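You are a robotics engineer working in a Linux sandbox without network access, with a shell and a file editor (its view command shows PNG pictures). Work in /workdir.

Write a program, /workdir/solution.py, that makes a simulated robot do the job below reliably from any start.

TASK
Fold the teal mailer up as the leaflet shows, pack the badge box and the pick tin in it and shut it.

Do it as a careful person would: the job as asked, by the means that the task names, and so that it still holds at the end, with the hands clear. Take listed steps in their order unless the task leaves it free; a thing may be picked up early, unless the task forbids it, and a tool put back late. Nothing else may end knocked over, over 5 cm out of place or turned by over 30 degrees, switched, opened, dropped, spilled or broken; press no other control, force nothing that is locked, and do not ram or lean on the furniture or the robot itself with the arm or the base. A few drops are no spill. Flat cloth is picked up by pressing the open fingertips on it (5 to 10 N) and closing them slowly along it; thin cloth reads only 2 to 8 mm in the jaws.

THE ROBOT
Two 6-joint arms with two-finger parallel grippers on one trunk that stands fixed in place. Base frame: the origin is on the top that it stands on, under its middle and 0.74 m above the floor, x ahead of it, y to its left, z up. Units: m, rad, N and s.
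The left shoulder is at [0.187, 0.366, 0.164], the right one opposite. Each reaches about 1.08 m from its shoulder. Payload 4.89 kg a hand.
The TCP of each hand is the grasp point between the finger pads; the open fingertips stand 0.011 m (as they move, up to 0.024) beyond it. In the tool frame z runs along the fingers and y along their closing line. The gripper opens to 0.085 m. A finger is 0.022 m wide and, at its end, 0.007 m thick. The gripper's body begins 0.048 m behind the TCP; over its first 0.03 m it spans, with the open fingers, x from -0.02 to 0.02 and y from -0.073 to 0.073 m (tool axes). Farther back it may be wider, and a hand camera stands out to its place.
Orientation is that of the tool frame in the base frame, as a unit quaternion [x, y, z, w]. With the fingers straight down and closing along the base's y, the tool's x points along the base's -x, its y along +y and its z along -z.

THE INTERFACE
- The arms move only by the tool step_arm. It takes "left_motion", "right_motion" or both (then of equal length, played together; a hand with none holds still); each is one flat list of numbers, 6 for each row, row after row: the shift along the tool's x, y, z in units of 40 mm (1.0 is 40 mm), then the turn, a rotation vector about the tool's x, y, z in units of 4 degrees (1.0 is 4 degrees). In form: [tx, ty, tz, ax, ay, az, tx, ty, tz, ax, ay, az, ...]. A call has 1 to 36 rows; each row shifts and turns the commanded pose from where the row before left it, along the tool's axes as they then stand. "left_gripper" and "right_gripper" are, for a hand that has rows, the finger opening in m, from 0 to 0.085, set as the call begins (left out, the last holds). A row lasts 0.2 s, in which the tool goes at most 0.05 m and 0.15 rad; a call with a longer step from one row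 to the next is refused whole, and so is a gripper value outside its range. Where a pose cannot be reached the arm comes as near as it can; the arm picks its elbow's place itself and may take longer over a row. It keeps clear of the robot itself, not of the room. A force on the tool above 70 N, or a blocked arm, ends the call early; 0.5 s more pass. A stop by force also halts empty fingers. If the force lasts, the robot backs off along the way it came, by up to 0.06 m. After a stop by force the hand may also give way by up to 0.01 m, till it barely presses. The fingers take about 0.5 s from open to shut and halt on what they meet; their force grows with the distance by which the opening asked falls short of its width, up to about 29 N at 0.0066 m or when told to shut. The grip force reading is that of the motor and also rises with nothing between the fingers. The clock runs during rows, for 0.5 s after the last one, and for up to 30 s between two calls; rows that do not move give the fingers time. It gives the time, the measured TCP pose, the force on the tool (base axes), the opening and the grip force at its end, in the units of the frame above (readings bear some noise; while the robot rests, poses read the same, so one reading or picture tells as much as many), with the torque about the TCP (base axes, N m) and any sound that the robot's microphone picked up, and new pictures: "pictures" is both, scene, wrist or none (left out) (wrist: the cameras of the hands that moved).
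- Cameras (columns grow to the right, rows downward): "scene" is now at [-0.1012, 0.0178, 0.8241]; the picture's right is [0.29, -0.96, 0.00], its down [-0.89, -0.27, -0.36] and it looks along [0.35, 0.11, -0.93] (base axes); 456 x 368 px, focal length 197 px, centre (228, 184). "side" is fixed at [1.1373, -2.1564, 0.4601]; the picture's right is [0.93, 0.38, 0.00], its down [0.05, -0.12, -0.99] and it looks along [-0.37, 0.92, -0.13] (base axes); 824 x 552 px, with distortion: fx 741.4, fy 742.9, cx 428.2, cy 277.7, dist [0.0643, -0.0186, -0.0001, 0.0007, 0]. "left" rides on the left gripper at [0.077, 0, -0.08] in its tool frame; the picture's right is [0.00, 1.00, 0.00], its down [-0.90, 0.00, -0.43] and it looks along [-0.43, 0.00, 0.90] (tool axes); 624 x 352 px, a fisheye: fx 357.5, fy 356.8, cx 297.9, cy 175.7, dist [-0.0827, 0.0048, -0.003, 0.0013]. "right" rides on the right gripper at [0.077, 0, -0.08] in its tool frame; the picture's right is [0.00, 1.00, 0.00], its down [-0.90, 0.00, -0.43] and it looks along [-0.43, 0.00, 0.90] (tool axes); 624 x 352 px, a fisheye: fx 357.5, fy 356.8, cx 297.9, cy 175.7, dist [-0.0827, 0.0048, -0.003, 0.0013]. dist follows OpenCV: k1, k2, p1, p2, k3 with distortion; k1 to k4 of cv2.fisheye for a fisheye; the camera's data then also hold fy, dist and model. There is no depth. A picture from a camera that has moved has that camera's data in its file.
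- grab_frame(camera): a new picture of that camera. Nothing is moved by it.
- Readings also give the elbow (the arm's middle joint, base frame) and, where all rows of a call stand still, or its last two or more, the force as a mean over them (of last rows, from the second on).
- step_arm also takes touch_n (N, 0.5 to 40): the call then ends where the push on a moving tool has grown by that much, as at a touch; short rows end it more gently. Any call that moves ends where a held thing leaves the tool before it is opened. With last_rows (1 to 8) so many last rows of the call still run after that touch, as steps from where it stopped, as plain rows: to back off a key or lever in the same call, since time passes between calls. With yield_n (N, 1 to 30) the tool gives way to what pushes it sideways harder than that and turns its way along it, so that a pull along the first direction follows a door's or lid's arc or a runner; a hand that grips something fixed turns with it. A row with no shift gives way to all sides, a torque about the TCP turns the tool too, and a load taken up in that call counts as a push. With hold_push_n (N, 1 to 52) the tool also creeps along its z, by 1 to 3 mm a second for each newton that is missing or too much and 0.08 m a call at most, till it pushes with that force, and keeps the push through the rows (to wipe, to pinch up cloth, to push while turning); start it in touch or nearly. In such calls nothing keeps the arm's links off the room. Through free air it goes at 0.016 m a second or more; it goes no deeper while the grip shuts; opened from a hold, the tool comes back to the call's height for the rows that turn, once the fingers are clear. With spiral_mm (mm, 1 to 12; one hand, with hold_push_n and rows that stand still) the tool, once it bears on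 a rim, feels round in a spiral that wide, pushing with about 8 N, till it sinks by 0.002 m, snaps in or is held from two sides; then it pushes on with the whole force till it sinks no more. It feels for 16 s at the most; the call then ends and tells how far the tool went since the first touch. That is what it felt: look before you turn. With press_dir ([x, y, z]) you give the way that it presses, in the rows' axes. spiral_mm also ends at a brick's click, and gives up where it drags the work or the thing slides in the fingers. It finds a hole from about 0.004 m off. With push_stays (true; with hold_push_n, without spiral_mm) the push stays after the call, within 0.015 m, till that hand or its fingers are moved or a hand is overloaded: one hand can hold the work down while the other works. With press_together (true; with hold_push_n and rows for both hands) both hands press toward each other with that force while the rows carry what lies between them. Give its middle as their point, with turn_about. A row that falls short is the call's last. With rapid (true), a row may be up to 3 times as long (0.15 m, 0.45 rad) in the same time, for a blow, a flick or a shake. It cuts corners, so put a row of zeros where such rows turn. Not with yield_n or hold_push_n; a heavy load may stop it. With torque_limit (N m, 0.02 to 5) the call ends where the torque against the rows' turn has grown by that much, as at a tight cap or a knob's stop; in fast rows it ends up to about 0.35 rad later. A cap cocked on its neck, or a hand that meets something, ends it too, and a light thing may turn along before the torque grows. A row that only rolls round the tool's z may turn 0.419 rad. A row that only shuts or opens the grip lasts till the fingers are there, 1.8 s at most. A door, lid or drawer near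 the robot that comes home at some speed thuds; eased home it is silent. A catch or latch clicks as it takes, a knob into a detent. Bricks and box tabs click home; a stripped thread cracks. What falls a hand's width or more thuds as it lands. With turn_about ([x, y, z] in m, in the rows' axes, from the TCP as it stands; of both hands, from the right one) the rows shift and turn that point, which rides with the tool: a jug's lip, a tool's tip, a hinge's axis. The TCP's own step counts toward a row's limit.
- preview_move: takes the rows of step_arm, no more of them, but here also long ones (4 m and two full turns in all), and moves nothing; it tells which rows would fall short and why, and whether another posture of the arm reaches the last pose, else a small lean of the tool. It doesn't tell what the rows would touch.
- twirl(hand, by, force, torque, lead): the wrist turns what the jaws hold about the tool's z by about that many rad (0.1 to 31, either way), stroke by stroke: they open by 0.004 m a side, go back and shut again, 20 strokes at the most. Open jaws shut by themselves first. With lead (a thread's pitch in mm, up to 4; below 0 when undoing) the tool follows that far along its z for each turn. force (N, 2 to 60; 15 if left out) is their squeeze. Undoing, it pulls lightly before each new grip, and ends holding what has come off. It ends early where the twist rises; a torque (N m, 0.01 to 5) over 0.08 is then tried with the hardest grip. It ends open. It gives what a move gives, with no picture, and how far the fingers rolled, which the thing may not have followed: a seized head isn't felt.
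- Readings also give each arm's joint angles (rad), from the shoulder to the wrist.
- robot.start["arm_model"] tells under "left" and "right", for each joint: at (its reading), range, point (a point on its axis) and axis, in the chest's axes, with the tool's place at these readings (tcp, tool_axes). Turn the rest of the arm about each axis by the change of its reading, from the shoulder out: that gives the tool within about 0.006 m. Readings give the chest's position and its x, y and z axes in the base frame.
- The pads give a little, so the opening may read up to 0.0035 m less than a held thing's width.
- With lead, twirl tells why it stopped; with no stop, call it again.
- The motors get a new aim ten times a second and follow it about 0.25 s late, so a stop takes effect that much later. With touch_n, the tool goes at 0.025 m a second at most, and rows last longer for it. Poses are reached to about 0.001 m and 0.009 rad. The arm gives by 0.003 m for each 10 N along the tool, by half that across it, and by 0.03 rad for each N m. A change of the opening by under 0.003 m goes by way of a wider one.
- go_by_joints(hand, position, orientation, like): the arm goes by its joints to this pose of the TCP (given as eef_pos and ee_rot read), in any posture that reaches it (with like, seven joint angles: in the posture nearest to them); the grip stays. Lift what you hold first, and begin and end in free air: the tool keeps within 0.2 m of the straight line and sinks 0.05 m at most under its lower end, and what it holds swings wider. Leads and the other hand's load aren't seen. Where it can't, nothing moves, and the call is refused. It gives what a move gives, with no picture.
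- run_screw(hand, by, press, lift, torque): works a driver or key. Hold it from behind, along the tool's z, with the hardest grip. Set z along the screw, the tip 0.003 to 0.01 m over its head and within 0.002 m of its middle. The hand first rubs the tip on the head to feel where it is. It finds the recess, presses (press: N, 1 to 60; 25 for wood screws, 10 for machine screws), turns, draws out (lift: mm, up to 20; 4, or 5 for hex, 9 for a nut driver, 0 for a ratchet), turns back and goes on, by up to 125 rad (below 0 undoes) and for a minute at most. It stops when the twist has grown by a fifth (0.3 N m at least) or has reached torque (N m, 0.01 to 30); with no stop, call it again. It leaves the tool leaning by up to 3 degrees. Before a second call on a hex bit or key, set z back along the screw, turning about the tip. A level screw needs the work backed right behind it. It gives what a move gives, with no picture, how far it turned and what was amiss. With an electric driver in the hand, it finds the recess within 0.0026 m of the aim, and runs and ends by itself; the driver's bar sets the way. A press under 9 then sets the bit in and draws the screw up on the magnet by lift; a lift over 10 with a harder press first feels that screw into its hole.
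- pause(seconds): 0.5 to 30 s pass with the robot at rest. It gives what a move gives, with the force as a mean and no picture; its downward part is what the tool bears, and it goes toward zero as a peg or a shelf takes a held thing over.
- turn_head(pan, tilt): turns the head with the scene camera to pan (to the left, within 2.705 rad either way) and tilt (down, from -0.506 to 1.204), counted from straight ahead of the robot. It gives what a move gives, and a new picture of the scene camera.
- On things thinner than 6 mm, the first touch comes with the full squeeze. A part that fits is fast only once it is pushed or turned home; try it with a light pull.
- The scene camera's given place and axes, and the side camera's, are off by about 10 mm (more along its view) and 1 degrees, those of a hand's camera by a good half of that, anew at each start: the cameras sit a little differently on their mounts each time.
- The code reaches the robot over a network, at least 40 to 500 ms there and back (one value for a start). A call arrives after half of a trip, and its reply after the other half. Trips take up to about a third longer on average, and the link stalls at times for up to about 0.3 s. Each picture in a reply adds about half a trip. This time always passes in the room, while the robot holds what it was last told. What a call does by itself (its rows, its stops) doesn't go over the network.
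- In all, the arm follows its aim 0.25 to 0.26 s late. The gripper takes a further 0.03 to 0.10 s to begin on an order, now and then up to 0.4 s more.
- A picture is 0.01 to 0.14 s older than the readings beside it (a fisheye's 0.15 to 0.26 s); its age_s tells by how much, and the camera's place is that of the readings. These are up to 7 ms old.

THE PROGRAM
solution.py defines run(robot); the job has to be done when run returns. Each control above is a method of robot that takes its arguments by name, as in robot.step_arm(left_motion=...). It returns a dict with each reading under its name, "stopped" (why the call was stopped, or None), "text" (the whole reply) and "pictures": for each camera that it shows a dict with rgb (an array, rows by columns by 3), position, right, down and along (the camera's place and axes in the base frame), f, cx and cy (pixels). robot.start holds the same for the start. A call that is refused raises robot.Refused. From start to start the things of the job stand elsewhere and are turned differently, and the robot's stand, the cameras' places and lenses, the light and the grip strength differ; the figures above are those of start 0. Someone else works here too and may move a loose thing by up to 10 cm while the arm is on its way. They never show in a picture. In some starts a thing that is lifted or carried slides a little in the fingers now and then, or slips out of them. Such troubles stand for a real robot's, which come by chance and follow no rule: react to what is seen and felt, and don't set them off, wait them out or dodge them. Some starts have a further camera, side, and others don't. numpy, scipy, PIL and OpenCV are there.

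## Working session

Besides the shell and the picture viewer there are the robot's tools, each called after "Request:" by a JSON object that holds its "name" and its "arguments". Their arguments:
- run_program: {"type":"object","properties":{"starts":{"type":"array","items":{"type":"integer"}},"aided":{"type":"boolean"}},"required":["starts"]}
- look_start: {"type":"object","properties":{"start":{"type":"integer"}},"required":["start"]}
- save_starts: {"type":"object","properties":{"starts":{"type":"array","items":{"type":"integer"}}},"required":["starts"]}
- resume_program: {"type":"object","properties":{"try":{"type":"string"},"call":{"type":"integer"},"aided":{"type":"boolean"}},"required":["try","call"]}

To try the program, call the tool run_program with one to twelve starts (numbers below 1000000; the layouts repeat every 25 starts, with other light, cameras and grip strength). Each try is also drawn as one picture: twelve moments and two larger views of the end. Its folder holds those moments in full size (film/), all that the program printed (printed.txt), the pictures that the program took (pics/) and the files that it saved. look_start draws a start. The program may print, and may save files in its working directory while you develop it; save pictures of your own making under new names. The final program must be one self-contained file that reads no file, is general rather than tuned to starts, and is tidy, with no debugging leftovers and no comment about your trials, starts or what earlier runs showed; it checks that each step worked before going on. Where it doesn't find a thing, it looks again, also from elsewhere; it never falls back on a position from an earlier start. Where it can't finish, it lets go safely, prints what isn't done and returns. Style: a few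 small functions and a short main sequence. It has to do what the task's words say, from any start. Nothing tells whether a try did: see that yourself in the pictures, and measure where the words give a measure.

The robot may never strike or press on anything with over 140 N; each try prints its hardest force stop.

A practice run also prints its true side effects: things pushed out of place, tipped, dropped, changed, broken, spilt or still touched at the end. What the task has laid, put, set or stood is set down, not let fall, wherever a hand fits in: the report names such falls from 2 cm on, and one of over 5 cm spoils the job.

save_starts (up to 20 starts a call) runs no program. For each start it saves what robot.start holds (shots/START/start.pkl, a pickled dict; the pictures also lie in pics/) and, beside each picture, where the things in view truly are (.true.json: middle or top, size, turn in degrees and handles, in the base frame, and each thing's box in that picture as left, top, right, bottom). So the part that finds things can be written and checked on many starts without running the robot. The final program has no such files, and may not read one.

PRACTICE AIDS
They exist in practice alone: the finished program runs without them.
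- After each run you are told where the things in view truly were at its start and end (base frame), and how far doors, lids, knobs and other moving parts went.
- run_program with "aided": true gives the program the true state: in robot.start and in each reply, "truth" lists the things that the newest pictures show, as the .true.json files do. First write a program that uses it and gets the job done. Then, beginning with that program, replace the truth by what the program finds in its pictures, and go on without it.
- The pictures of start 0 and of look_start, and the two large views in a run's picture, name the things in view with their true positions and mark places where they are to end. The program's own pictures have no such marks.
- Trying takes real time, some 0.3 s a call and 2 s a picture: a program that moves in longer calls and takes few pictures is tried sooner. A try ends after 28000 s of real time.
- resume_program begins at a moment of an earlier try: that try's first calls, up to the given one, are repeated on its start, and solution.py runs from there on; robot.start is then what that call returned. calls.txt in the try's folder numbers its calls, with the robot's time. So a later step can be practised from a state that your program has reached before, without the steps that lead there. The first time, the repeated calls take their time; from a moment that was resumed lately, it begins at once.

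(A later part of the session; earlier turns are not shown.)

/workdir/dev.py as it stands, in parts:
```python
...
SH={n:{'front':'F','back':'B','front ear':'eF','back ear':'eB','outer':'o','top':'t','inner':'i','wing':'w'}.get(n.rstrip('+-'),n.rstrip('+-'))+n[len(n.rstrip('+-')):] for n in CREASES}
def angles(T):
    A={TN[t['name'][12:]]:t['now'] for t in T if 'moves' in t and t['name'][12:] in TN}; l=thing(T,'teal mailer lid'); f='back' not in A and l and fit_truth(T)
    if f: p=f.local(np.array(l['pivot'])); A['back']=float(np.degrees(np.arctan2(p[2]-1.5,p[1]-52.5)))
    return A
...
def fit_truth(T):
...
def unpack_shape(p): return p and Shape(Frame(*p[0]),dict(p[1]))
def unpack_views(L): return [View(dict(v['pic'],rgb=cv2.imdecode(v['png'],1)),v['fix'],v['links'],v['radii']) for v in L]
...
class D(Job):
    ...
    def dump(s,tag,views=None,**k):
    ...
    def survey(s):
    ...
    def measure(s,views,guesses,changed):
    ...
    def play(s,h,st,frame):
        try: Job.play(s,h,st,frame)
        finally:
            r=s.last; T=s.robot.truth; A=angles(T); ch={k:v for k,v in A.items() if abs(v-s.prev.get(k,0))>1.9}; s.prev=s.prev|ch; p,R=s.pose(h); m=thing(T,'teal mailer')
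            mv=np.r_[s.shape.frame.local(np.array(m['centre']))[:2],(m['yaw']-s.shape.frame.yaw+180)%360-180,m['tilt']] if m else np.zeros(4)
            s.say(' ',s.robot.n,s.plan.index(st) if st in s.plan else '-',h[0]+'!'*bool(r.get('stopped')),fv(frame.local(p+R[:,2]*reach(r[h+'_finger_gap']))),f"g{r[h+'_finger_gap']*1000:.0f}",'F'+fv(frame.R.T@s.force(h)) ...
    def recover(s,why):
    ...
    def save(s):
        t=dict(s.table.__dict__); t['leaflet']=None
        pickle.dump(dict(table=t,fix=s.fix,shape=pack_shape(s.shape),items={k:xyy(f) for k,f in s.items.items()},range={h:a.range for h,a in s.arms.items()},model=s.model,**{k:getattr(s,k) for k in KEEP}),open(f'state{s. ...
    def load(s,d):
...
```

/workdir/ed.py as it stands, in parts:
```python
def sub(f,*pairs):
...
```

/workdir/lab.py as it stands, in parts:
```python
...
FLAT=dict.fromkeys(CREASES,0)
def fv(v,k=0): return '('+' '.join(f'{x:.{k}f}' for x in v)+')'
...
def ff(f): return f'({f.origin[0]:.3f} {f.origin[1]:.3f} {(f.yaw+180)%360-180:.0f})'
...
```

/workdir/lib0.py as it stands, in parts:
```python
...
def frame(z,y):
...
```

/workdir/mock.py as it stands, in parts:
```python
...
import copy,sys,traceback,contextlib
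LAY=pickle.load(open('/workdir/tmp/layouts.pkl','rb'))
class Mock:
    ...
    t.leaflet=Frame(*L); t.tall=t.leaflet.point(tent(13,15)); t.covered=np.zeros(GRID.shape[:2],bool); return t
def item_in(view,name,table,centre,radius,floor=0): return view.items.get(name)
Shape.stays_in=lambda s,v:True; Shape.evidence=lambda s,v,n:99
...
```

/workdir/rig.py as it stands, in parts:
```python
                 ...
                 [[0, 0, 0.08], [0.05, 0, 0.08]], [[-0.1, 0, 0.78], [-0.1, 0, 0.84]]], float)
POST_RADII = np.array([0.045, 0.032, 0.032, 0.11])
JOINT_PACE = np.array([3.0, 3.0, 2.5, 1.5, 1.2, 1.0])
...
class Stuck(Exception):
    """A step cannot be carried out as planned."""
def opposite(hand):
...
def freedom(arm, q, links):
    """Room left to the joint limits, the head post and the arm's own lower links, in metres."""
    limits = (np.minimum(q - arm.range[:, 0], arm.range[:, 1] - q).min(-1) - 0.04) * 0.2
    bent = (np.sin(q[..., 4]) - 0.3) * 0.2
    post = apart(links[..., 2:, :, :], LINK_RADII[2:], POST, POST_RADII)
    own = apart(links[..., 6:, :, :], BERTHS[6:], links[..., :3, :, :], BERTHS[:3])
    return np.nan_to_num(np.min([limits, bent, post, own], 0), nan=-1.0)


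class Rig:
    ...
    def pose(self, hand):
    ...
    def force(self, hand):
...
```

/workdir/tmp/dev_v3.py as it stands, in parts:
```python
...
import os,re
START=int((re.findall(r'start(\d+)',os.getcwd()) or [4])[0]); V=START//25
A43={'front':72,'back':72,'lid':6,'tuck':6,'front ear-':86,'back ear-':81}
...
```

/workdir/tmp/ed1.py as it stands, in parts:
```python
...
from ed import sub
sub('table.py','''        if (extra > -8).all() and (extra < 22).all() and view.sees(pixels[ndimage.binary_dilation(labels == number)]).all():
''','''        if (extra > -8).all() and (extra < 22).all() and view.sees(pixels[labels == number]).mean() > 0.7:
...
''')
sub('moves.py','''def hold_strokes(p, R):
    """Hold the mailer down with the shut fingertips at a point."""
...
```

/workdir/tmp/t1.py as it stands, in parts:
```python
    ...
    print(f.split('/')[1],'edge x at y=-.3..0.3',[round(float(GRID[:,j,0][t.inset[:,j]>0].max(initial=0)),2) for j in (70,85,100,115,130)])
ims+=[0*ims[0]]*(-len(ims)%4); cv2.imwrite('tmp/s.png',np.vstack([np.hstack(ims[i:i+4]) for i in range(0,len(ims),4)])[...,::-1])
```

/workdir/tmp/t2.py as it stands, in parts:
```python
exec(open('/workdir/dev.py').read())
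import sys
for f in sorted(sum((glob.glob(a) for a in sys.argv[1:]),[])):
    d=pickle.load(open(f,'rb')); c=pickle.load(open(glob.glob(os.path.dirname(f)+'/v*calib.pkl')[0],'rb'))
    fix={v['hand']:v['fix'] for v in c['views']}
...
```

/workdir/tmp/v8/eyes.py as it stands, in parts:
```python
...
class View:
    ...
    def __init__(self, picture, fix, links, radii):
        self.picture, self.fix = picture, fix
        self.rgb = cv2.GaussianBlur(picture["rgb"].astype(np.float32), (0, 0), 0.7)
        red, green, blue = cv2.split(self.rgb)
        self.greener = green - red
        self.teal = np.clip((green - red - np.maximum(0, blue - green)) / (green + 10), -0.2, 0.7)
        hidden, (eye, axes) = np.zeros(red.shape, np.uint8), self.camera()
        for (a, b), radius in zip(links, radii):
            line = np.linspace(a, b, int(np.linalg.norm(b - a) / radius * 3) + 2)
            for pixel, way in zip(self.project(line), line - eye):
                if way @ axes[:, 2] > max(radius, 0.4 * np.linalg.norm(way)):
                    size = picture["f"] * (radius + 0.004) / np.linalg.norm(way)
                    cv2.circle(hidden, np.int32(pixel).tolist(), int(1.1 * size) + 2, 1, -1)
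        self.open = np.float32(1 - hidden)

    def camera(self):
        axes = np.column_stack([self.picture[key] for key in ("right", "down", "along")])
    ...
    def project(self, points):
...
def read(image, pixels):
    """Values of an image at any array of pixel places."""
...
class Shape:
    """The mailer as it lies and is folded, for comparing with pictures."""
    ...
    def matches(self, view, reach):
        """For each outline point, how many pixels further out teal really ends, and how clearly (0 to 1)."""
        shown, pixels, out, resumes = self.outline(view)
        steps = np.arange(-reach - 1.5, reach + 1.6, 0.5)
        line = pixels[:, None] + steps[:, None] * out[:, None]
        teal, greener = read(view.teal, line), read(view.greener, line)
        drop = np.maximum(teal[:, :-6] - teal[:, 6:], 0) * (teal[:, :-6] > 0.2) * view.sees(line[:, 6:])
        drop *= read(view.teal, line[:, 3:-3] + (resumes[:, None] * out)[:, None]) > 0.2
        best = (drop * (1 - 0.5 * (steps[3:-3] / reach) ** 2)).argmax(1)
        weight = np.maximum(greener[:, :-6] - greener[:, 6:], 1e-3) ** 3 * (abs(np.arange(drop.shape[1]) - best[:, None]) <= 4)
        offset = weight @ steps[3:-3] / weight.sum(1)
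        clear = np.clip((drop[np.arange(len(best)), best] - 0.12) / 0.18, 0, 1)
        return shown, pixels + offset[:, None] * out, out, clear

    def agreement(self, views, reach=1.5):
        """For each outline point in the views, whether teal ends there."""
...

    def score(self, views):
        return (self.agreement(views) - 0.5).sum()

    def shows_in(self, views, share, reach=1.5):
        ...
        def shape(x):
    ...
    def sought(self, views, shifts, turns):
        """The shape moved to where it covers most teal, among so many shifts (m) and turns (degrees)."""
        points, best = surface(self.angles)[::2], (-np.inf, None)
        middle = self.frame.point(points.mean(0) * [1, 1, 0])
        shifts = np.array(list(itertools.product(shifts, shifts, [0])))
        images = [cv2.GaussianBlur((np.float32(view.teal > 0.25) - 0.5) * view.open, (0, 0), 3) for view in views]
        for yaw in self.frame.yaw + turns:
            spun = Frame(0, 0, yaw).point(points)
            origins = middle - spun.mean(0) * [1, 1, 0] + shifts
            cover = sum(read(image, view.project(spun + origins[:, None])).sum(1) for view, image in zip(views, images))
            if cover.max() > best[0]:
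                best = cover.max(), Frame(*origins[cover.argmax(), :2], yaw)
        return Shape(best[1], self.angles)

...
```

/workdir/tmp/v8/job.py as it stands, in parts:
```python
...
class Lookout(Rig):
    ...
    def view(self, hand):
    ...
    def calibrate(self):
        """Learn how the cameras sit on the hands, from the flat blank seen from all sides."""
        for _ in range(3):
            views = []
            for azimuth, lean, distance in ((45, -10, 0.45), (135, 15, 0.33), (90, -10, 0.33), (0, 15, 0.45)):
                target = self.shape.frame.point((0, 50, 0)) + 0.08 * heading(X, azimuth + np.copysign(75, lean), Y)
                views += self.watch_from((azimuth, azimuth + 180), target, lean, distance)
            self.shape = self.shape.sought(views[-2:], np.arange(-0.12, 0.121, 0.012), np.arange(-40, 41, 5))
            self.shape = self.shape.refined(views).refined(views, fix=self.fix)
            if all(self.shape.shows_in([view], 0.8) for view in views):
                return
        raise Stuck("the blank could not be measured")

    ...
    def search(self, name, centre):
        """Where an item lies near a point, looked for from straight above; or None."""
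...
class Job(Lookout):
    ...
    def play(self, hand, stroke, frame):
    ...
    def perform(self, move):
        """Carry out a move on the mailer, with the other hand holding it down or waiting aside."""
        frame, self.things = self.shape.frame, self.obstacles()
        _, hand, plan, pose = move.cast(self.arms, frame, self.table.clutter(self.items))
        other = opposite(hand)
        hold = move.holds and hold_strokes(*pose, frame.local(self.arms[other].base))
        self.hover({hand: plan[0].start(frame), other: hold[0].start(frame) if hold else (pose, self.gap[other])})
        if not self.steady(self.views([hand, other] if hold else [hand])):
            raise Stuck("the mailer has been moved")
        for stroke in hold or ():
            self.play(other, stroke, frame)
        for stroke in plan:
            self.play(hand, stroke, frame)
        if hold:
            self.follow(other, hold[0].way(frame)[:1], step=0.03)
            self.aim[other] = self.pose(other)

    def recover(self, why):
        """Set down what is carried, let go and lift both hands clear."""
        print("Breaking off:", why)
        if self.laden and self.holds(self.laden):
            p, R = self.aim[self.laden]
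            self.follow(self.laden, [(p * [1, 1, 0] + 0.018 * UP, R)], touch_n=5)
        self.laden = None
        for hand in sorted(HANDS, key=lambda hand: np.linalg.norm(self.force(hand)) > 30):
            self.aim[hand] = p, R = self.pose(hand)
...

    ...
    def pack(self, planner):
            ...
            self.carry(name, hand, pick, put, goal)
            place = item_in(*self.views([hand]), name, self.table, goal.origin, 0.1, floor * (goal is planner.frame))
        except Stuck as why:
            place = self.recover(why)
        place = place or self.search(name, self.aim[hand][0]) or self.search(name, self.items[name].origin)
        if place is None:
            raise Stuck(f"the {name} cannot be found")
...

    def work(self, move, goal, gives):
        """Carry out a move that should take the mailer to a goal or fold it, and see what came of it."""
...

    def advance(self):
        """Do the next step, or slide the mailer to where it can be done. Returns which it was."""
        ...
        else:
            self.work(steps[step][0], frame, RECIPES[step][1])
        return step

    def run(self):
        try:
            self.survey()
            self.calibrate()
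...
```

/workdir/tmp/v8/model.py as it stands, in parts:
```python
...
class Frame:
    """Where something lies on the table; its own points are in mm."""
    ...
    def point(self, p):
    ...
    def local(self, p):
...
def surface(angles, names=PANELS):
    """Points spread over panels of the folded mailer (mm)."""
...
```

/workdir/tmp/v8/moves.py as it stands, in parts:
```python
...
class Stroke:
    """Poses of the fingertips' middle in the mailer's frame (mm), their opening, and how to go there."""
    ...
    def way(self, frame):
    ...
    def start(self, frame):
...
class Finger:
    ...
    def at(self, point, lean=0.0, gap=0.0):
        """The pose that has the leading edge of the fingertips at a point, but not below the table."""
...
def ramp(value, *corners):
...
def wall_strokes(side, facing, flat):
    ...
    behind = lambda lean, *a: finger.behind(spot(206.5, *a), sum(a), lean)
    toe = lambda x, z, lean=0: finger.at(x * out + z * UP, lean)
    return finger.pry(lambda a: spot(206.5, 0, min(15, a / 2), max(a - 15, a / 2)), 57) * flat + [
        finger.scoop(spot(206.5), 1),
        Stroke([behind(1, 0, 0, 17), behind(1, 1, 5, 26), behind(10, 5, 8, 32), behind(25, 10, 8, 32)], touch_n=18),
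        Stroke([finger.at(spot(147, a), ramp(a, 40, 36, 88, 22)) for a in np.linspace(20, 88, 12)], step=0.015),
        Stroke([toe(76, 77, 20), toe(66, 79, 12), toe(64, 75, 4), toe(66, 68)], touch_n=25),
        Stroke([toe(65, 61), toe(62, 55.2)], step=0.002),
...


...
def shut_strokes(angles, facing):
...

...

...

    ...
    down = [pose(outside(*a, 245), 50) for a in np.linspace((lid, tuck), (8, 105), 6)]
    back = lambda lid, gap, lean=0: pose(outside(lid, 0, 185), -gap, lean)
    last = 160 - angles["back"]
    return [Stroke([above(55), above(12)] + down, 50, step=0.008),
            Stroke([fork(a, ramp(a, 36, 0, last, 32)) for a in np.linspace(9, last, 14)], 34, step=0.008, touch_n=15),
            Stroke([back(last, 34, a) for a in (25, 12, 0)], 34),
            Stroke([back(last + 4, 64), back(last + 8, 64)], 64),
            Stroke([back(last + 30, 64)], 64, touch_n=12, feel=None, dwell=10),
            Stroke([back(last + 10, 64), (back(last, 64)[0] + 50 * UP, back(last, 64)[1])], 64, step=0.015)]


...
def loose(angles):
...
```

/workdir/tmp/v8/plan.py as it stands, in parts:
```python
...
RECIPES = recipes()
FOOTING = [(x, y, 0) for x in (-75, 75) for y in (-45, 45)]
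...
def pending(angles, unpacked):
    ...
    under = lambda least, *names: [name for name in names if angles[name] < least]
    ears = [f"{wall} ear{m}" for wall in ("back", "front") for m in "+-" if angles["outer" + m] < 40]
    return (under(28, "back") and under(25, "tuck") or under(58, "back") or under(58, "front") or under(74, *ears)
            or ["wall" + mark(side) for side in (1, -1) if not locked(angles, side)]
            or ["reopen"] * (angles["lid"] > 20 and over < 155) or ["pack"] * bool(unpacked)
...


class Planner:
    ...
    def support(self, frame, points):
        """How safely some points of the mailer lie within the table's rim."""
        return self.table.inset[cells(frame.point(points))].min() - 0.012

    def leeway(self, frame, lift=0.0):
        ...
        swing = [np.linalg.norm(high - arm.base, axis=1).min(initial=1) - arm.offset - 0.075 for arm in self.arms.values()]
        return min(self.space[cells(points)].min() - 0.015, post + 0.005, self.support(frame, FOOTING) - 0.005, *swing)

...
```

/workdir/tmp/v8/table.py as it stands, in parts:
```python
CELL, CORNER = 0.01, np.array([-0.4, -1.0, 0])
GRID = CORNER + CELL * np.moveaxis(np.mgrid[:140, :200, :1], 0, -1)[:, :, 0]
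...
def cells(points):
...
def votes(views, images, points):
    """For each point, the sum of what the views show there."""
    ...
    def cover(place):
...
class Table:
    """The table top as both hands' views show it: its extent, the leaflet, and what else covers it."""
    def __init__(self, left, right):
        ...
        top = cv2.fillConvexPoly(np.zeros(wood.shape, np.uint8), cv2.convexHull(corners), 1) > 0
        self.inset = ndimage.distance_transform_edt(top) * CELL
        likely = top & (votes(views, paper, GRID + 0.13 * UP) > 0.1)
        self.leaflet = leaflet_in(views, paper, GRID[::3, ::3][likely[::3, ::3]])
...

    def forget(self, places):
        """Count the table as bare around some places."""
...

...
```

```bash
cd /workdir && export OMP_NUM_THREADS=1 OPENBLAS_NUM_THREADS=1 && cat > tmp/ed4.py <<'EOF'
from ed import sub
sub('table.py',
'''        self.inset = ndimage.distance_transform_edt(top) * CELL
''','''        self.inset, self.rim, self.shown = ndimage.distance_transform_edt(top) * CELL, None, (views, bare)
''',
'''    def forget(self, places):''','''    def trace_rim(self):
        """Outline the top exactly, by where most views show wood; the cameras must be calibrated."""
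        (views, bare), points = self.shown, np.vstack([GRID[self.inset > 0] + CELL * shift for shift in np.arange(-0.4, 0.5, 0.2)])
        points[:, 2] = 0
        sure = votes(views, bare, points) > 0.6 * votes(views, [view.open for view in views], points) + 0.1
        self.rim = cv2.convexHull(np.float32(points[sure, :2]))

    def forget(self, places):''')
sub('plan.py',
'''        return self.table.inset[cells(frame.point(points))].min() - 0.012
''','''        return min(cv2.pointPolygonTest(self.table.rim, p[:2], True) for p in frame.point(points)) - 0.012
''',
'''self.support(frame, FOOTING) - 0.005, *swing)''','''self.support(frame, FOOTING) + 0.005, *swing)''',
'''    ears = [f"{wall} ear{m}" for wall in ("back", "front") for m in "+-" if angles["outer" + m] < 40]
    return (under(28, "back") and under(25, "tuck") or under(58, "back") or under(58, "front") or under(74, *ears)
''','''    ears = [ear for m in "+-" if angles["outer" + m] < 40 for ear in under(74, "back ear" + m, "front ear" + m)[:1]]
    return (under(28, "back") and under(25, "tuck") or under(58, "back") or under(58, "front") or ears
''')
sub('rig.py',
'''POST_RADII = np.array([0.045, 0.032, 0.032, 0.11])''','''POST_RADII = np.array([0.045, 0.039, 0.032, 0.11])''',
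'''    bent = (np.sin(q[..., 4]) - 0.3) * 0.2
''','''    bent = np.minimum((np.sin(q[..., 4]) - 0.3) * 0.2, (2.77 - q[..., 2]) * 0.4)
''')
sub('moves.py',
'''    toe = lambda x, z, lean=0: finger.at(x * out + z * UP, lean)
''','''    toe = lambda x, z, lean=0: finger.at(x * out + z * UP, lean)
    rising = [finger.at(spot(147, a), ramp(a, 40, 36, 88, 22)) for a in np.linspace(20, 88, 12)]
''',
'''        Stroke([finger.at(spot(147, a), ramp(a, 40, 36, 88, 22)) for a in np.linspace(20, 88, 12)], step=0.015),
''','''        Stroke(rising[:6], touch_n=7),
        Stroke(rising[6:], step=0.015),
''',
'''    back = lambda lid, gap, lean=0: pose(outside(lid, 0, 185), -gap, lean)
''','''    back = lambda lid, gap, lean=0, y=185: pose(outside(lid, 0, y), -gap, lean)
''',
'''            Stroke([back(last, 34, a) for a in (25, 12, 0)], 34),
            Stroke([back(last + 4, 64), back(last + 8, 64)], 64),
''','''            Stroke([back(last + 2, 34, 25), back(last + 4, 34, 12), back(last + 7, 34), back(last + 11, 34, 0, 200)], 34),
            Stroke([back(last + 13, 64)] * 2, 64),
''')
sub('eyes.py',
'''        self.open = np.float32(1 - hidden)
''','''        self.open = np.float32(1 - hidden)
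        self.card = (np.float32(self.teal > 0.25) - 0.5) * self.open
''',
'''        return shown, pixels + offset[:, None] * out, out, clear
''','''        telling = (resumes < 0) | (clear > 0)
        return tuple(values[telling] for values in (shown, pixels + offset[:, None] * out, out, clear))
''',
'''    def score(self, views):
        return (self.agreement(views) - 0.5).sum()
''','''    def cover(self, view):
        """Half of how many more teal pixels than others the shape covers in a view."""
        inside = np.zeros(view.card.shape, np.uint8)
        for R, t, (*_, outline) in zip(self.R, self.t, PANELS.values()):
            cv2.fillPoly(inside, [np.int32(16 * view.project(t + outline @ R[:, :2].T / 1000))], 1, shift=4)
        return view.card[inside > 0].sum()

    def score(self, views):
        return (self.agreement(views) - 0.5).sum() + sum(map(self.cover, views)) / 25
''',
'''        images = [cv2.GaussianBlur((np.float32(view.teal > 0.25) - 0.5) * view.open, (0, 0), 3) for view in views]
''','''        images = [cv2.GaussianBlur(view.card, (0, 0), 3) for view in views]
''')
sub('job.py',
'''            if all(self.shape.shows_in([view], 0.8) for view in views):
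                return
''','''            if all(self.shape.shows_in([view], 0.8) for view in views):
                return self.table.trace_rim()
''',
'''        for stroke in hold or ():
            self.play(other, stroke, frame)
        for stroke in plan:
            self.play(hand, stroke, frame)
''','''        for stroke in hold or ():
            self.play(other, stroke, frame)
        for stroke in plan:
            if hold and self.pose(other)[0][2] < hold[-1].way(frame)[-1][0][2] - 0.013:
                raise Stuck(f"the {other} hand has lost its hold on the mailer")
            self.play(hand, stroke, frame)
''',
'''floor * (goal is planner.frame))
        except Stuck as why:
            place = self.recover(why)
''','''floor * (goal is planner.frame))
            self.setbacks = 0
        except Stuck as why:
            place = self.recover(why)
''',
'''            self.recover(why)
            self.setbacks += 1
''','''            self.recover(why)
''',
'''        self.laden = None
        for hand in sorted(''','''        self.laden, self.setbacks = None, self.setbacks + 1
        for hand in sorted(''',
'''            self.work(steps[step][0], frame, RECIPES[step][1])
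        return step
''','''            self.work(steps[step][0], frame, RECIPES[step][1])
        ear = "front ear" + step[-1]
        if step[:-1] in ("back ear", "wall") and ear in loose(self.shape.angles):
            self.doubt(ear, 70)
        return step
''',
'''    def advance(self):''','''    def doubt(self, crease, most):
        """Take a flap that is hard to see, and may have been dragged along, to be folded no further than so much."""
        self.shape = Shape(self.shape.frame, self.shape.angles | {crease: min(self.shape.angles[crease], most)})

    def advance(self):''')
sub('dev.py',
'''t['leaflet']=None''','''t['leaflet']=t['shown']=None''',
''''M'+fv(mv) if''','''f'H{s.force(opposite(h))[2]:.0f}/{1000*s.pose(opposite(h))[0][2]:.0f}' if s.force(opposite(h))[2]>5 else '','M'+fv(mv) if''')
EOF
python -c "import sys; sys.path.insert(0,'.'); exec(open('tmp/ed4.py').read())"
python - <<'EOF'
import re,glob,numpy as np
D=[]
for f in glob.glob('/workdir/runs/08[24]_*/log.txt'):
    L=open(f).read().split('\n')
    for i,l in enumerate(L):
        m=re.match(r"  plan \d+ \('\((\S+) (\S+) (\S+)\)'",l)
        if m:
            H=[x for x in L[i+1:i+5] if re.match(r'  \d+ - ',x)]
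            if len(H)==2:
                p=[float(v) for v in re.search(r'\((\S+) (\S+) (\S+)\)',H[1]).groups()]; D.append((p[2]-float(m.group(3)),float(m.group(3)),f[14:28]))
D.sort(); print(len(D),D[:12],D[-6:])
EOF
```

```text
293 [(-13.0, 10.0, '084_start1507/'), (-7.0, 68.0, '084_start2323/'), (-6.0, 9.0, '082_start410/l'), (-6.0, 68.0, '084_start2404/'), (-5.0, 66.0, '082_start410/l'), (-5.0, 66.0, '082_start410/l'), (-5.0, 66.0, '082_start511/l'), (-5.0, 66.0, '082_start819/l'), (-5.0, 66.0, '084_start2222/'), (-5.0, 68.0, '084_start1401/'), (-5.0, 68.0, '084_start1712/'), (-5.0, 68.0, '084_start1814/')] [(-1.0, 7.0, '084_start2323/'), (-1.0, 7.0, '084_start2404/'), (-1.0, 62.0, '084_start1401/'), (-1.0, 62.0, '084_start1915/'), (-1.0, 68.0, '084_start1608/'), (-1.0, 68.0, '084_start2016/')]
```

```bash
cd /workdir && export OMP_NUM_THREADS=1 OPENBLAS_NUM_THREADS=1 && cat > tmp/t3.py <<'EOF'
exec(open('/workdir/dev.py').read())
LAY=pickle.load(open('/workdir/tmp/layouts.pkl','rb')); out={}; ims=[]
for f in sorted(glob.glob('runs/08[24]_*/v*survey.pkl')+glob.glob('runs/0[78]*_start2/v*survey.pkl')[-1:]):
    n=int(re.search(r'start(\d+)',f).group(1))%25
    d=pickle.load(open(f,'rb')); c=pickle.load(open(glob.glob(os.path.dirname(f)+'/v*calib.pkl')[0],'rb')); raw=d['views']
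    V=unpack_views(raw); L=[v for v,r in zip(V,raw) if r['hand']=='left']; R=[v for v,r in zip(V,raw) if r['hand']=='right']
    t=Table(L,R); fix={v['hand']:v['fix'] for v in c['views']}
    for v,r in zip(V,raw): v.fix=fix[r['hand']]
    t0=time.process_time(); t.trace_rim(); S=unpack_shape(c['shape']); T=LAY[n][1]; t.forget([Frame(*T[k]['centre'][:2],0) for k in ITEMS]); t.shown=None; t.leaflet=None; out[n]=t.__dict__
    r=t.rim[:,0]; print(n,'x',r[:,0].min().round(2),r[:,0].max().round(3),'y',r[:,1].min().round(2),r[:,1].max().round(2),ff(S.frame),np.round(T['teal mailer']['centre'][:2],3),'%.1fs'%(time.process_time()-t0),flush=True)
    im=np.zeros((280,400,3),np.uint8); px=lambda p:np.int32((p[...,:2]-CORNER[:2])[...,::-1]*200)
    im[cv2.resize(np.uint8(t.inset>0),None,fx=2,fy=2)>0]=(90,70,30); im[cv2.resize(np.uint8(t.covered),None,fx=2,fy=2)>0]=(60,60,200); cv2.polylines(im,[px(r)],True,(255,255,255))
    for p in px(S.frame.point(surface(FLAT))): cv2.circle(im,p.tolist(),2,(0,200,200),-1)
    for p in px(t.tall): cv2.circle(im,p.tolist(),1,(200,200,200),-1)
    im=np.ascontiguousarray(im[::-1,::-1]); cv2.putText(im,str(n),(3,14),0,0.55,(255,255,255)); ims.append(cv2.resize(im,None,fx=0.7,fy=0.7,interpolation=cv2.INTER_AREA))
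pickle.dump(out,open('tmp/tables.pkl','wb'))
ims+=[0*ims[0]]*(-len(ims)%5); cv2.imwrite('tmp/s.png',np.vstack([np.hstack(ims[i:i+5]) for i in range(0,len(ims),5)])[...,::-1])
EOF
python tmp/t3.py
```

```text
2 x -0.34 0.46 y -0.6 0.6 (0.337 0.056 78) [0.337 0.056] 0.1s
24 x -0.38 0.362 y -0.6 0.6 (0.194 0.071 125) [0.194 0.071] 0.1s
3 x -0.38 0.36 y -0.5 0.7 (0.220 0.157 71) [0.221 0.157] 0.1s
6 x -0.38 0.412 y -0.55 0.65 (0.267 0.124 79) [0.266 0.124] 0.1s
13 x -0.38 0.366 y -0.6 0.6 (0.241 -0.002 72) [ 0.24  -0.003] 0.1s
5 x -0.37 0.412 y -0.55 0.65 (0.270 0.131 125) [0.269 0.132] 0.1s
9 x -0.38 0.314 y -0.65 0.55 (0.165 -0.057 65) [ 0.165 -0.057] 0.1s
10 x -0.38 0.318 y -0.65 0.54 (0.194 -0.049 67) [ 0.193 -0.048] 0.1s
11 x -0.06 0.738 y -0.7 0.5 (0.058 -0.151 -83) [ 0.058 -0.15 ] 0.1s
17 x -0.38 0.312 y -0.66 0.55 (0.173 -0.078 118) [ 0.173 -0.079] 0.1s
18 x -0.07 0.738 y -0.71 0.5 (0.110 -0.191 -118) [ 0.111 -0.192] 0.1s
19 x -0.38 0.954 y -0.52 0.87 (0.466 -0.003 73) [ 0.465 -0.003] 0.1s
20 x -0.35 0.886 y -0.6 0.8 (0.370 -0.093 24) [ 0.369 -0.093] 0.1s
0 x -0.38 0.362 y -0.6 0.6 (0.263 0.005 72) [0.263 0.006] 0.1s
1 x -0.38 0.364 y -0.5 0.7 (0.214 0.048 105) [0.214 0.048] 0.1s
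7 x -0.38 0.364 y -0.6 0.6 (0.261 -0.001 98) [ 0.26  -0.001] 0.1s
8 x -0.38 0.412 y -0.55 0.65 (0.282 0.072 102) [0.282 0.072] 0.1s
12 x -0.38 0.366 y -0.6 0.6 (0.236 -0.023 97) [ 0.234 -0.022] 0.1s
14 x -0.38 0.412 y -0.65 0.55 (0.295 -0.065 111) [ 0.295 -0.065] 0.1s
15 x -0.29 0.364 y -0.6 0.6 (0.203 -0.005 90) [ 0.203 -0.005] 0.1s
16 x -0.38 0.412 y -0.55 0.65 (0.255 -0.002 93) [ 0.255 -0.002] 0.1s
21 x -0.38 0.412 y -0.55 0.65 (0.263 0.097 81) [0.263 0.097] 0.1s
22 x -0.38 0.412 y -0.55 0.65 (0.242 0.041 91) [0.242 0.042] 0.1s
23 x -0.38 0.362 y -0.5 0.7 (0.239 0.068 68) [0.24  0.068] 0.1s
4 x -0.19 0.462 y -0.6 0.6 (0.301 0.001 112) [0.301 0.001] 0.1s
```

View /workdir/tmp/s.png

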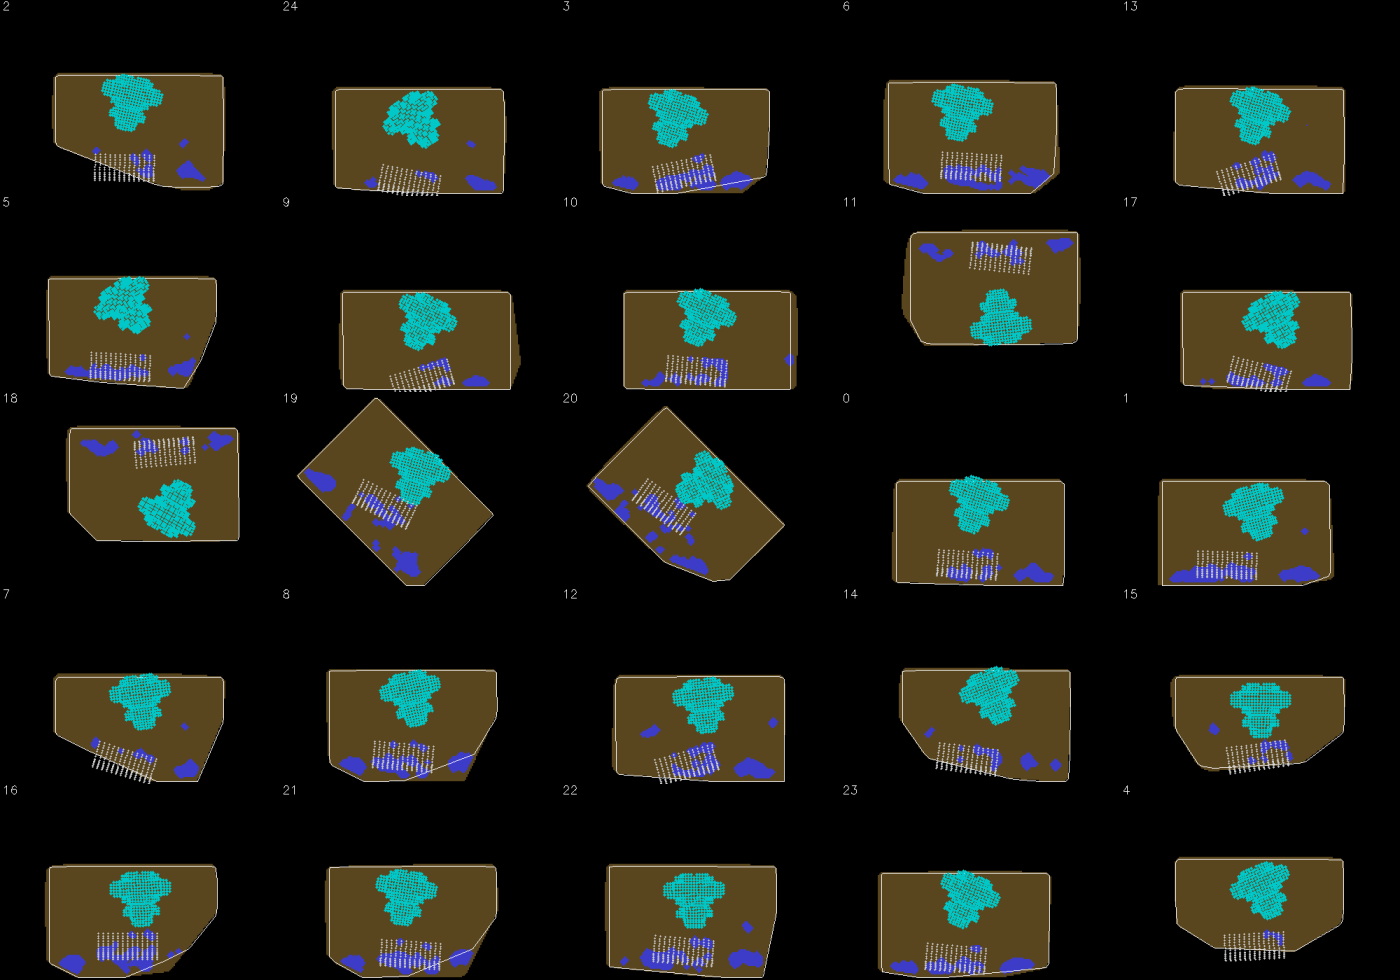

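```bash
cd /workdir && export OMP_NUM_THREADS=1 OPENBLAS_NUM_THREADS=1 && python - <<'EOF'
import re
s=open('mock.py').read()
a=s.index('EDGE=['); b=s.index('def item_in')
s=s[:a]+'''TABLES=pickle.load(open('/workdir/tmp/tables.pkl','rb'))
def fake_table(n):
    t=Table.__new__(Table); t.__dict__.update(TABLES[n]); return t
'''+s[b:]
open('mock.py','w').write(s)
EOF
cat > tmp/m3.py <<'EOF'
exec(open('/workdir/dev.py').read())
import sys
class L: measure=Job.measure
def bad(S,T):
    A=angles(T); f=fit_truth(T)
    return {SH[k]:(round(S.angles[k]),round(v)) for k,v in A.items() if k in loose(S.angles) and abs(v-S.angles[k])>7}, (np.linalg.norm(f.local(S.frame.origin)[:2]) if f else 0)
for f in sorted(sum((glob.glob(a) for a in sys.argv[2:]),[]))[::int(sys.argv[1])]:
    d=pickle.load(open(f,'rb')); V=unpack_views(d['views']); G=[unpack_shape(g) for g in d['guesses']]; old=unpack_shape(d['shape'])
    if d['earlier']: continue
    l=L(); l.shape=G[-1]; t=time.process_time(); ok=l.measure(V,G,d['changed']); a,b=bad(old,d['truth']),bad(l.shape,d['truth'])
    print('DIFF' if set(a[0])!=set(b[0]) or not ok else 'same',f[5:],d['changed'][:1],ok,'%.0f%%'%(100*l.shape.agreement(V).mean()),'%.1f %.1f'%(a[1],b[1]),'old',a[0],'new',b[0],'%.0fs'%(time.process_time()-t),flush=True)
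EOF
(python mock.py 1 9 10 17 0 1 3 7 12 13 15 23 24 11 18 19 20 5 16 > tmp/mk_a.txt 2>&1 &) ; timeout 560 python tmp/m3.py 1 'runs/084_start2016/v*look.pkl' 'runs/084_start2323/v*look.pkl' 'runs/084_start1400/v*look.pkl' 'runs/084_start2121/v*look.pkl' 'runs/084_start1401/v*look.pkl' 'runs/082_start718/v*look.pkl' 'runs/082_start205/v*look.pkl' 'runs/082_start511/v*look.pkl' 'runs/082_start617/v*look.pkl' 'runs/082_start410/v*look.pkl' > tmp/m3.txt; grep -c . tmp/m3.txt; grep DIFF tmp/m3.txt | cut -c6-230; grep -o " [0-9]*%" tmp/m3.txt | sort -n | uniq -c | awk '{printf "%s:%s ", $2,$1}'; echo; cut -c1-420 tmp/mk_a.txt
```

```text
185
082_start205/v0131_08look.pkl ['back'] True 83% 1.3 0.5 old {'tuck': (45, 5), 'w-': (0, -11), 'w+': (0, -9)} new {'w-': (0, -11), 'w+': (0, -9)} 9s
082_start205/v0171_13look.pkl [] True 70% 0.7 0.2 old {'tuck': (45, 1), 'w+': (0, -8), 'lid': (0, 69)} new {'tuck': (67, 1), 'w+': (0, -8), 'lid': (0, 69), 'B': (46, 5)} 6s
082_start205/v0176_14look.pkl [] True 68% 0.7 0.4 old {'w-': (0, -11), 'tuck': (45, 1), 'lid': (0, 69)} new {'w-': (0, -11), 'tuck': (53, 1), 'lid': (34, 69), 'B': (33, 5)} 7s
082_start410/v0407_28look.pkl ['outer+'] True 97% 0.7 1.1 old {'i+': (67, 45)} new {'i+': (56, 45), 't+': (46, 55)} 7s
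082_start410/v0447_30look.pkl ['outer+'] True 97% 1.0 1.2 old {'i+': (67, 58), 't+': (45, 55)} new {} 7s
082_start617/v0276_18look.pkl ['front ear-'] True 96% 0.8 0.8 old {} new {'eF-': (103, 84)} 4s
082_start718/v0230_14look.pkl ['front ear-'] True 95% 1.3 1.3 old {} new {'eF-': (115, 88)} 4s
084_start1400/v0381_26look.pkl ['outer+'] True 89% 1.7 1.2 old {'w+': (0, 19), 'eF-': (82, 68)} new {'w+': (0, 19), 'i+': (49, 64), 't+': (50, 40), 'eF-': (82, 68)} 6s
084_start1400/v0466_30look.pkl ['outer-'] True 91% 1.0 1.1 old {'w+': (0, 19), 'eF-': (81, 71)} new {'w+': (0, 19), 'eF-': (81, 71), 'i-': (33, 11)} 13s
084_start2016/v0583_40look.pkl ['lid'] True 83% 1.0 0.9 old {'tuck': (91, 50), 'lid': (70, 51)} new {} 4s
084_start2016/v0602_42look.pkl ['lid'] True 84% 0.5 0.6 old {'tuck': (83, 36), 'lid': (68, 52)} new {} 4s
084_start2016/v0621_44look.pkl ['lid'] True 83% 0.4 0.6 old {'tuck': (82, 29), 'lid': (75, 53)} new {} 4s
084_start2016/v0639_46look.pkl ['lid'] True 84% 0.6 0.5 old {'tuck': (90, 26), 'lid': (65, 53)} new {} 4s
084_start2016/v0656_48look.pkl ['lid'] True 84% 0.2 0.4 old {'tuck': (82, 24), 'lid': (75, 53)} new {} 4s
084_start2016/v0674_50look.pkl ['lid'] True 84% 0.5 0.7 old {'tuck': (81, 24), 'lid': (75, 53)} new {} 3s
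084_start2016/v0692_52look.pkl ['lid'] True 83% 0.4 0.4 old {'tuck': (82, 24), 'lid': (75, 53)} new {} 4s
68%:1 70%:1 78%:1 79%:3 81%:1 82%:1 83%:6 84%:5 86%:2 87%:4 88%:10 89%:10 90%:2 91%:5 92%:8 93%:10 94%:11 95%:20 96%:28 97%:32 98%:20 99%:4 
9 OK slides 3 robot 952 cpu 55 | (0.165 -0.057 65) l44 SLIDE(0.224 -0.065 11)<15s>, l18 tuck, l27 back, l9 front, l35 eB+, l16 eF+, l94 SLIDE(0.208 -0.008 125), r18 eB-, r21 eF-, r16 wall-, l95 SLIDE(0.232 -0.006 83)<14s>, l20 wall+, badge:l pack, pick :r(0.140 0.230 156) pack, pick :r pack, l56 wing+, r52 wing-, r49 bend, r30 shut, r44 reopen, r30 shut,
10 OK slides 3 robot 943 cpu 59 | (0.193 -0.048 66) l44 SLIDE(0.224 -0.056 10)<18s>, l17 tuck, l18 back, l7 front, l33 eB+, l17 eF+, l88 SLIDE(0.204 0.007 126), r24 eB-, r22 eF-, r16 wall-, l95 SLIDE(0.221 -0.015 82)<14s>, l18 wall+, badge:l pack, pick :r(0.200 0.320 133) pack, pick :r pack, l55 wing+, r38 wing-, r46 bend, r30 shut, r44 reopen, r30 shut,
17 OK slides 3 robot 939 cpu 52 | (0.173 -0.079 118) l24 SLIDE(0.218 -0.064 125)<12s>, r24 tuck, r17 back, r18 front, r18 eB-, r18 eF-, l116 SLIDE(0.208 -0.030 56), l23 eB+, l26 eF+, l16 wall+, l71 SLIDE(0.217 -0.041 101)<14s>, r21 wall-, badge:l(-0.030 -0.240 171) pack, badge:l pack, pick :r(0.230 0.300 176) pack, pick :r pack, l21 wing+, r26 wing-, r49 bend, r30 shut, r44 reopen, r30 shut,
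0 OK slides 2 robot 909 cpu 53 | (0.263 0.006 72) l44 SLIDE(0.245 0.073 56)<23s>, l17 tuck, l24 back, r41 front, l27 eB+, l18 eF+, l96 SLIDE(0.282 0.130 73)<15s>, r11 eB-, r42 eF-, l16 wall+, r20 wall-, badge:l(0.140 -0.170 145) pack, badge:l pack, pick :l(0.070 0.190 9) pack, pick :r pack, l12 wing+, r22 wing-, r35 bend, r19 shut, r31 reopen, r19 shut,
1 OK slides 3 robot 936 cpu 73 | (0.214 0.048 105) r53 SLIDE(0.240 0.062 56)<25s>, l24 tuck, l14 back, r41 front, l20 eB+, l20 eF+, l94 SLIDE(0.273 0.071 111)<17s>, r26 eB-, r35 eF-, r16 wall-, l115 SLIDE(0.286 0.067 91)<14s>, l15 wall+, badge:l pack, pick :r(0.250 0.280 47) pack, pick :r pack, l35 wing+, r75 wing-, r49 bend, r30 shut, r43 reopen, r30 shut,
3 OK slides 3 robot 941 cpu 66 | (0.221 0.157 71) r34 SLIDE(0.280 0.147 77)<24s>, l31 tuck, l37 back, r28 front, r16 eB-, r46 eF-, l83 SLIDE(0.254 0.116 53)<15s>, l22 eB+, l14 eF+, l16 wall+, l66 SLIDE(0.271 0.086 85)<16s>, r19 wall-, badge:l pack, pick :r(0.290 0.300 78) pack, pick :r pack, l22 wing+, r62 wing-, r49 bend, r30 shut, r41 reopen, r30 shut,
7 OK slides 2 robot 855 cpu 50 | (0.260 -0.001 97) r65 SLIDE(0.254 0.070 58)<22s>, l22 tuck, l23 back, r41 front, l30 eB+, l19 eF+, l88 SLIDE(0.285 0.130 71)<14s>, r10 eB-, r40 eF-, l16 wall+, r18 wall-, badge:l pack, pick :r(0.300 0.360 162) pack, pick :r pack, l19 wing+, r36 wing-, r36 bend, r21 shut, r33 reopen, r24 shut,
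12 OK slides 3 robot 978 cpu 64 | (0.234 -0.022 96) r28 SLIDE(0.256 -0.029 127)<22s>, r28 tuck, r26 back, r23 front, r38 eB-, r19 eF-, l76 SLIDE(0.249 -0.006 61), l24 eB+, l23 eF+, l16 wall+, l76 SLIDE(0.258 0.008 92)<16s>, r13 wall-, badge:l(0.060 -0.220 9) pack, badge:l pack, pick :r(0.290 0.390 75) pack, pick :r pack, l56 wing+, r60 wing-, r49 bend, r30 shut, r44 reopen, r30 shut,
13 OK slides 3 robot 888 cpu 59 | (0.240 -0.003 72) l44 SLIDE(0.245 0.019 49)<21s>, l24 tuck, l10 back, r41 front, l38 eB+, l19 eF+, l112 SLIDE(0.249 -0.003 118), r17 eB-, r24 eF-, r16 wall-, l115 SLIDE(0.256 -0.001 84)<14s>, l26 wall+, badge:l pack, pick :r pack, l57 wing+, r58 wing-, r49 bend, r30 shut, r44 reopen, r30 shut,
```

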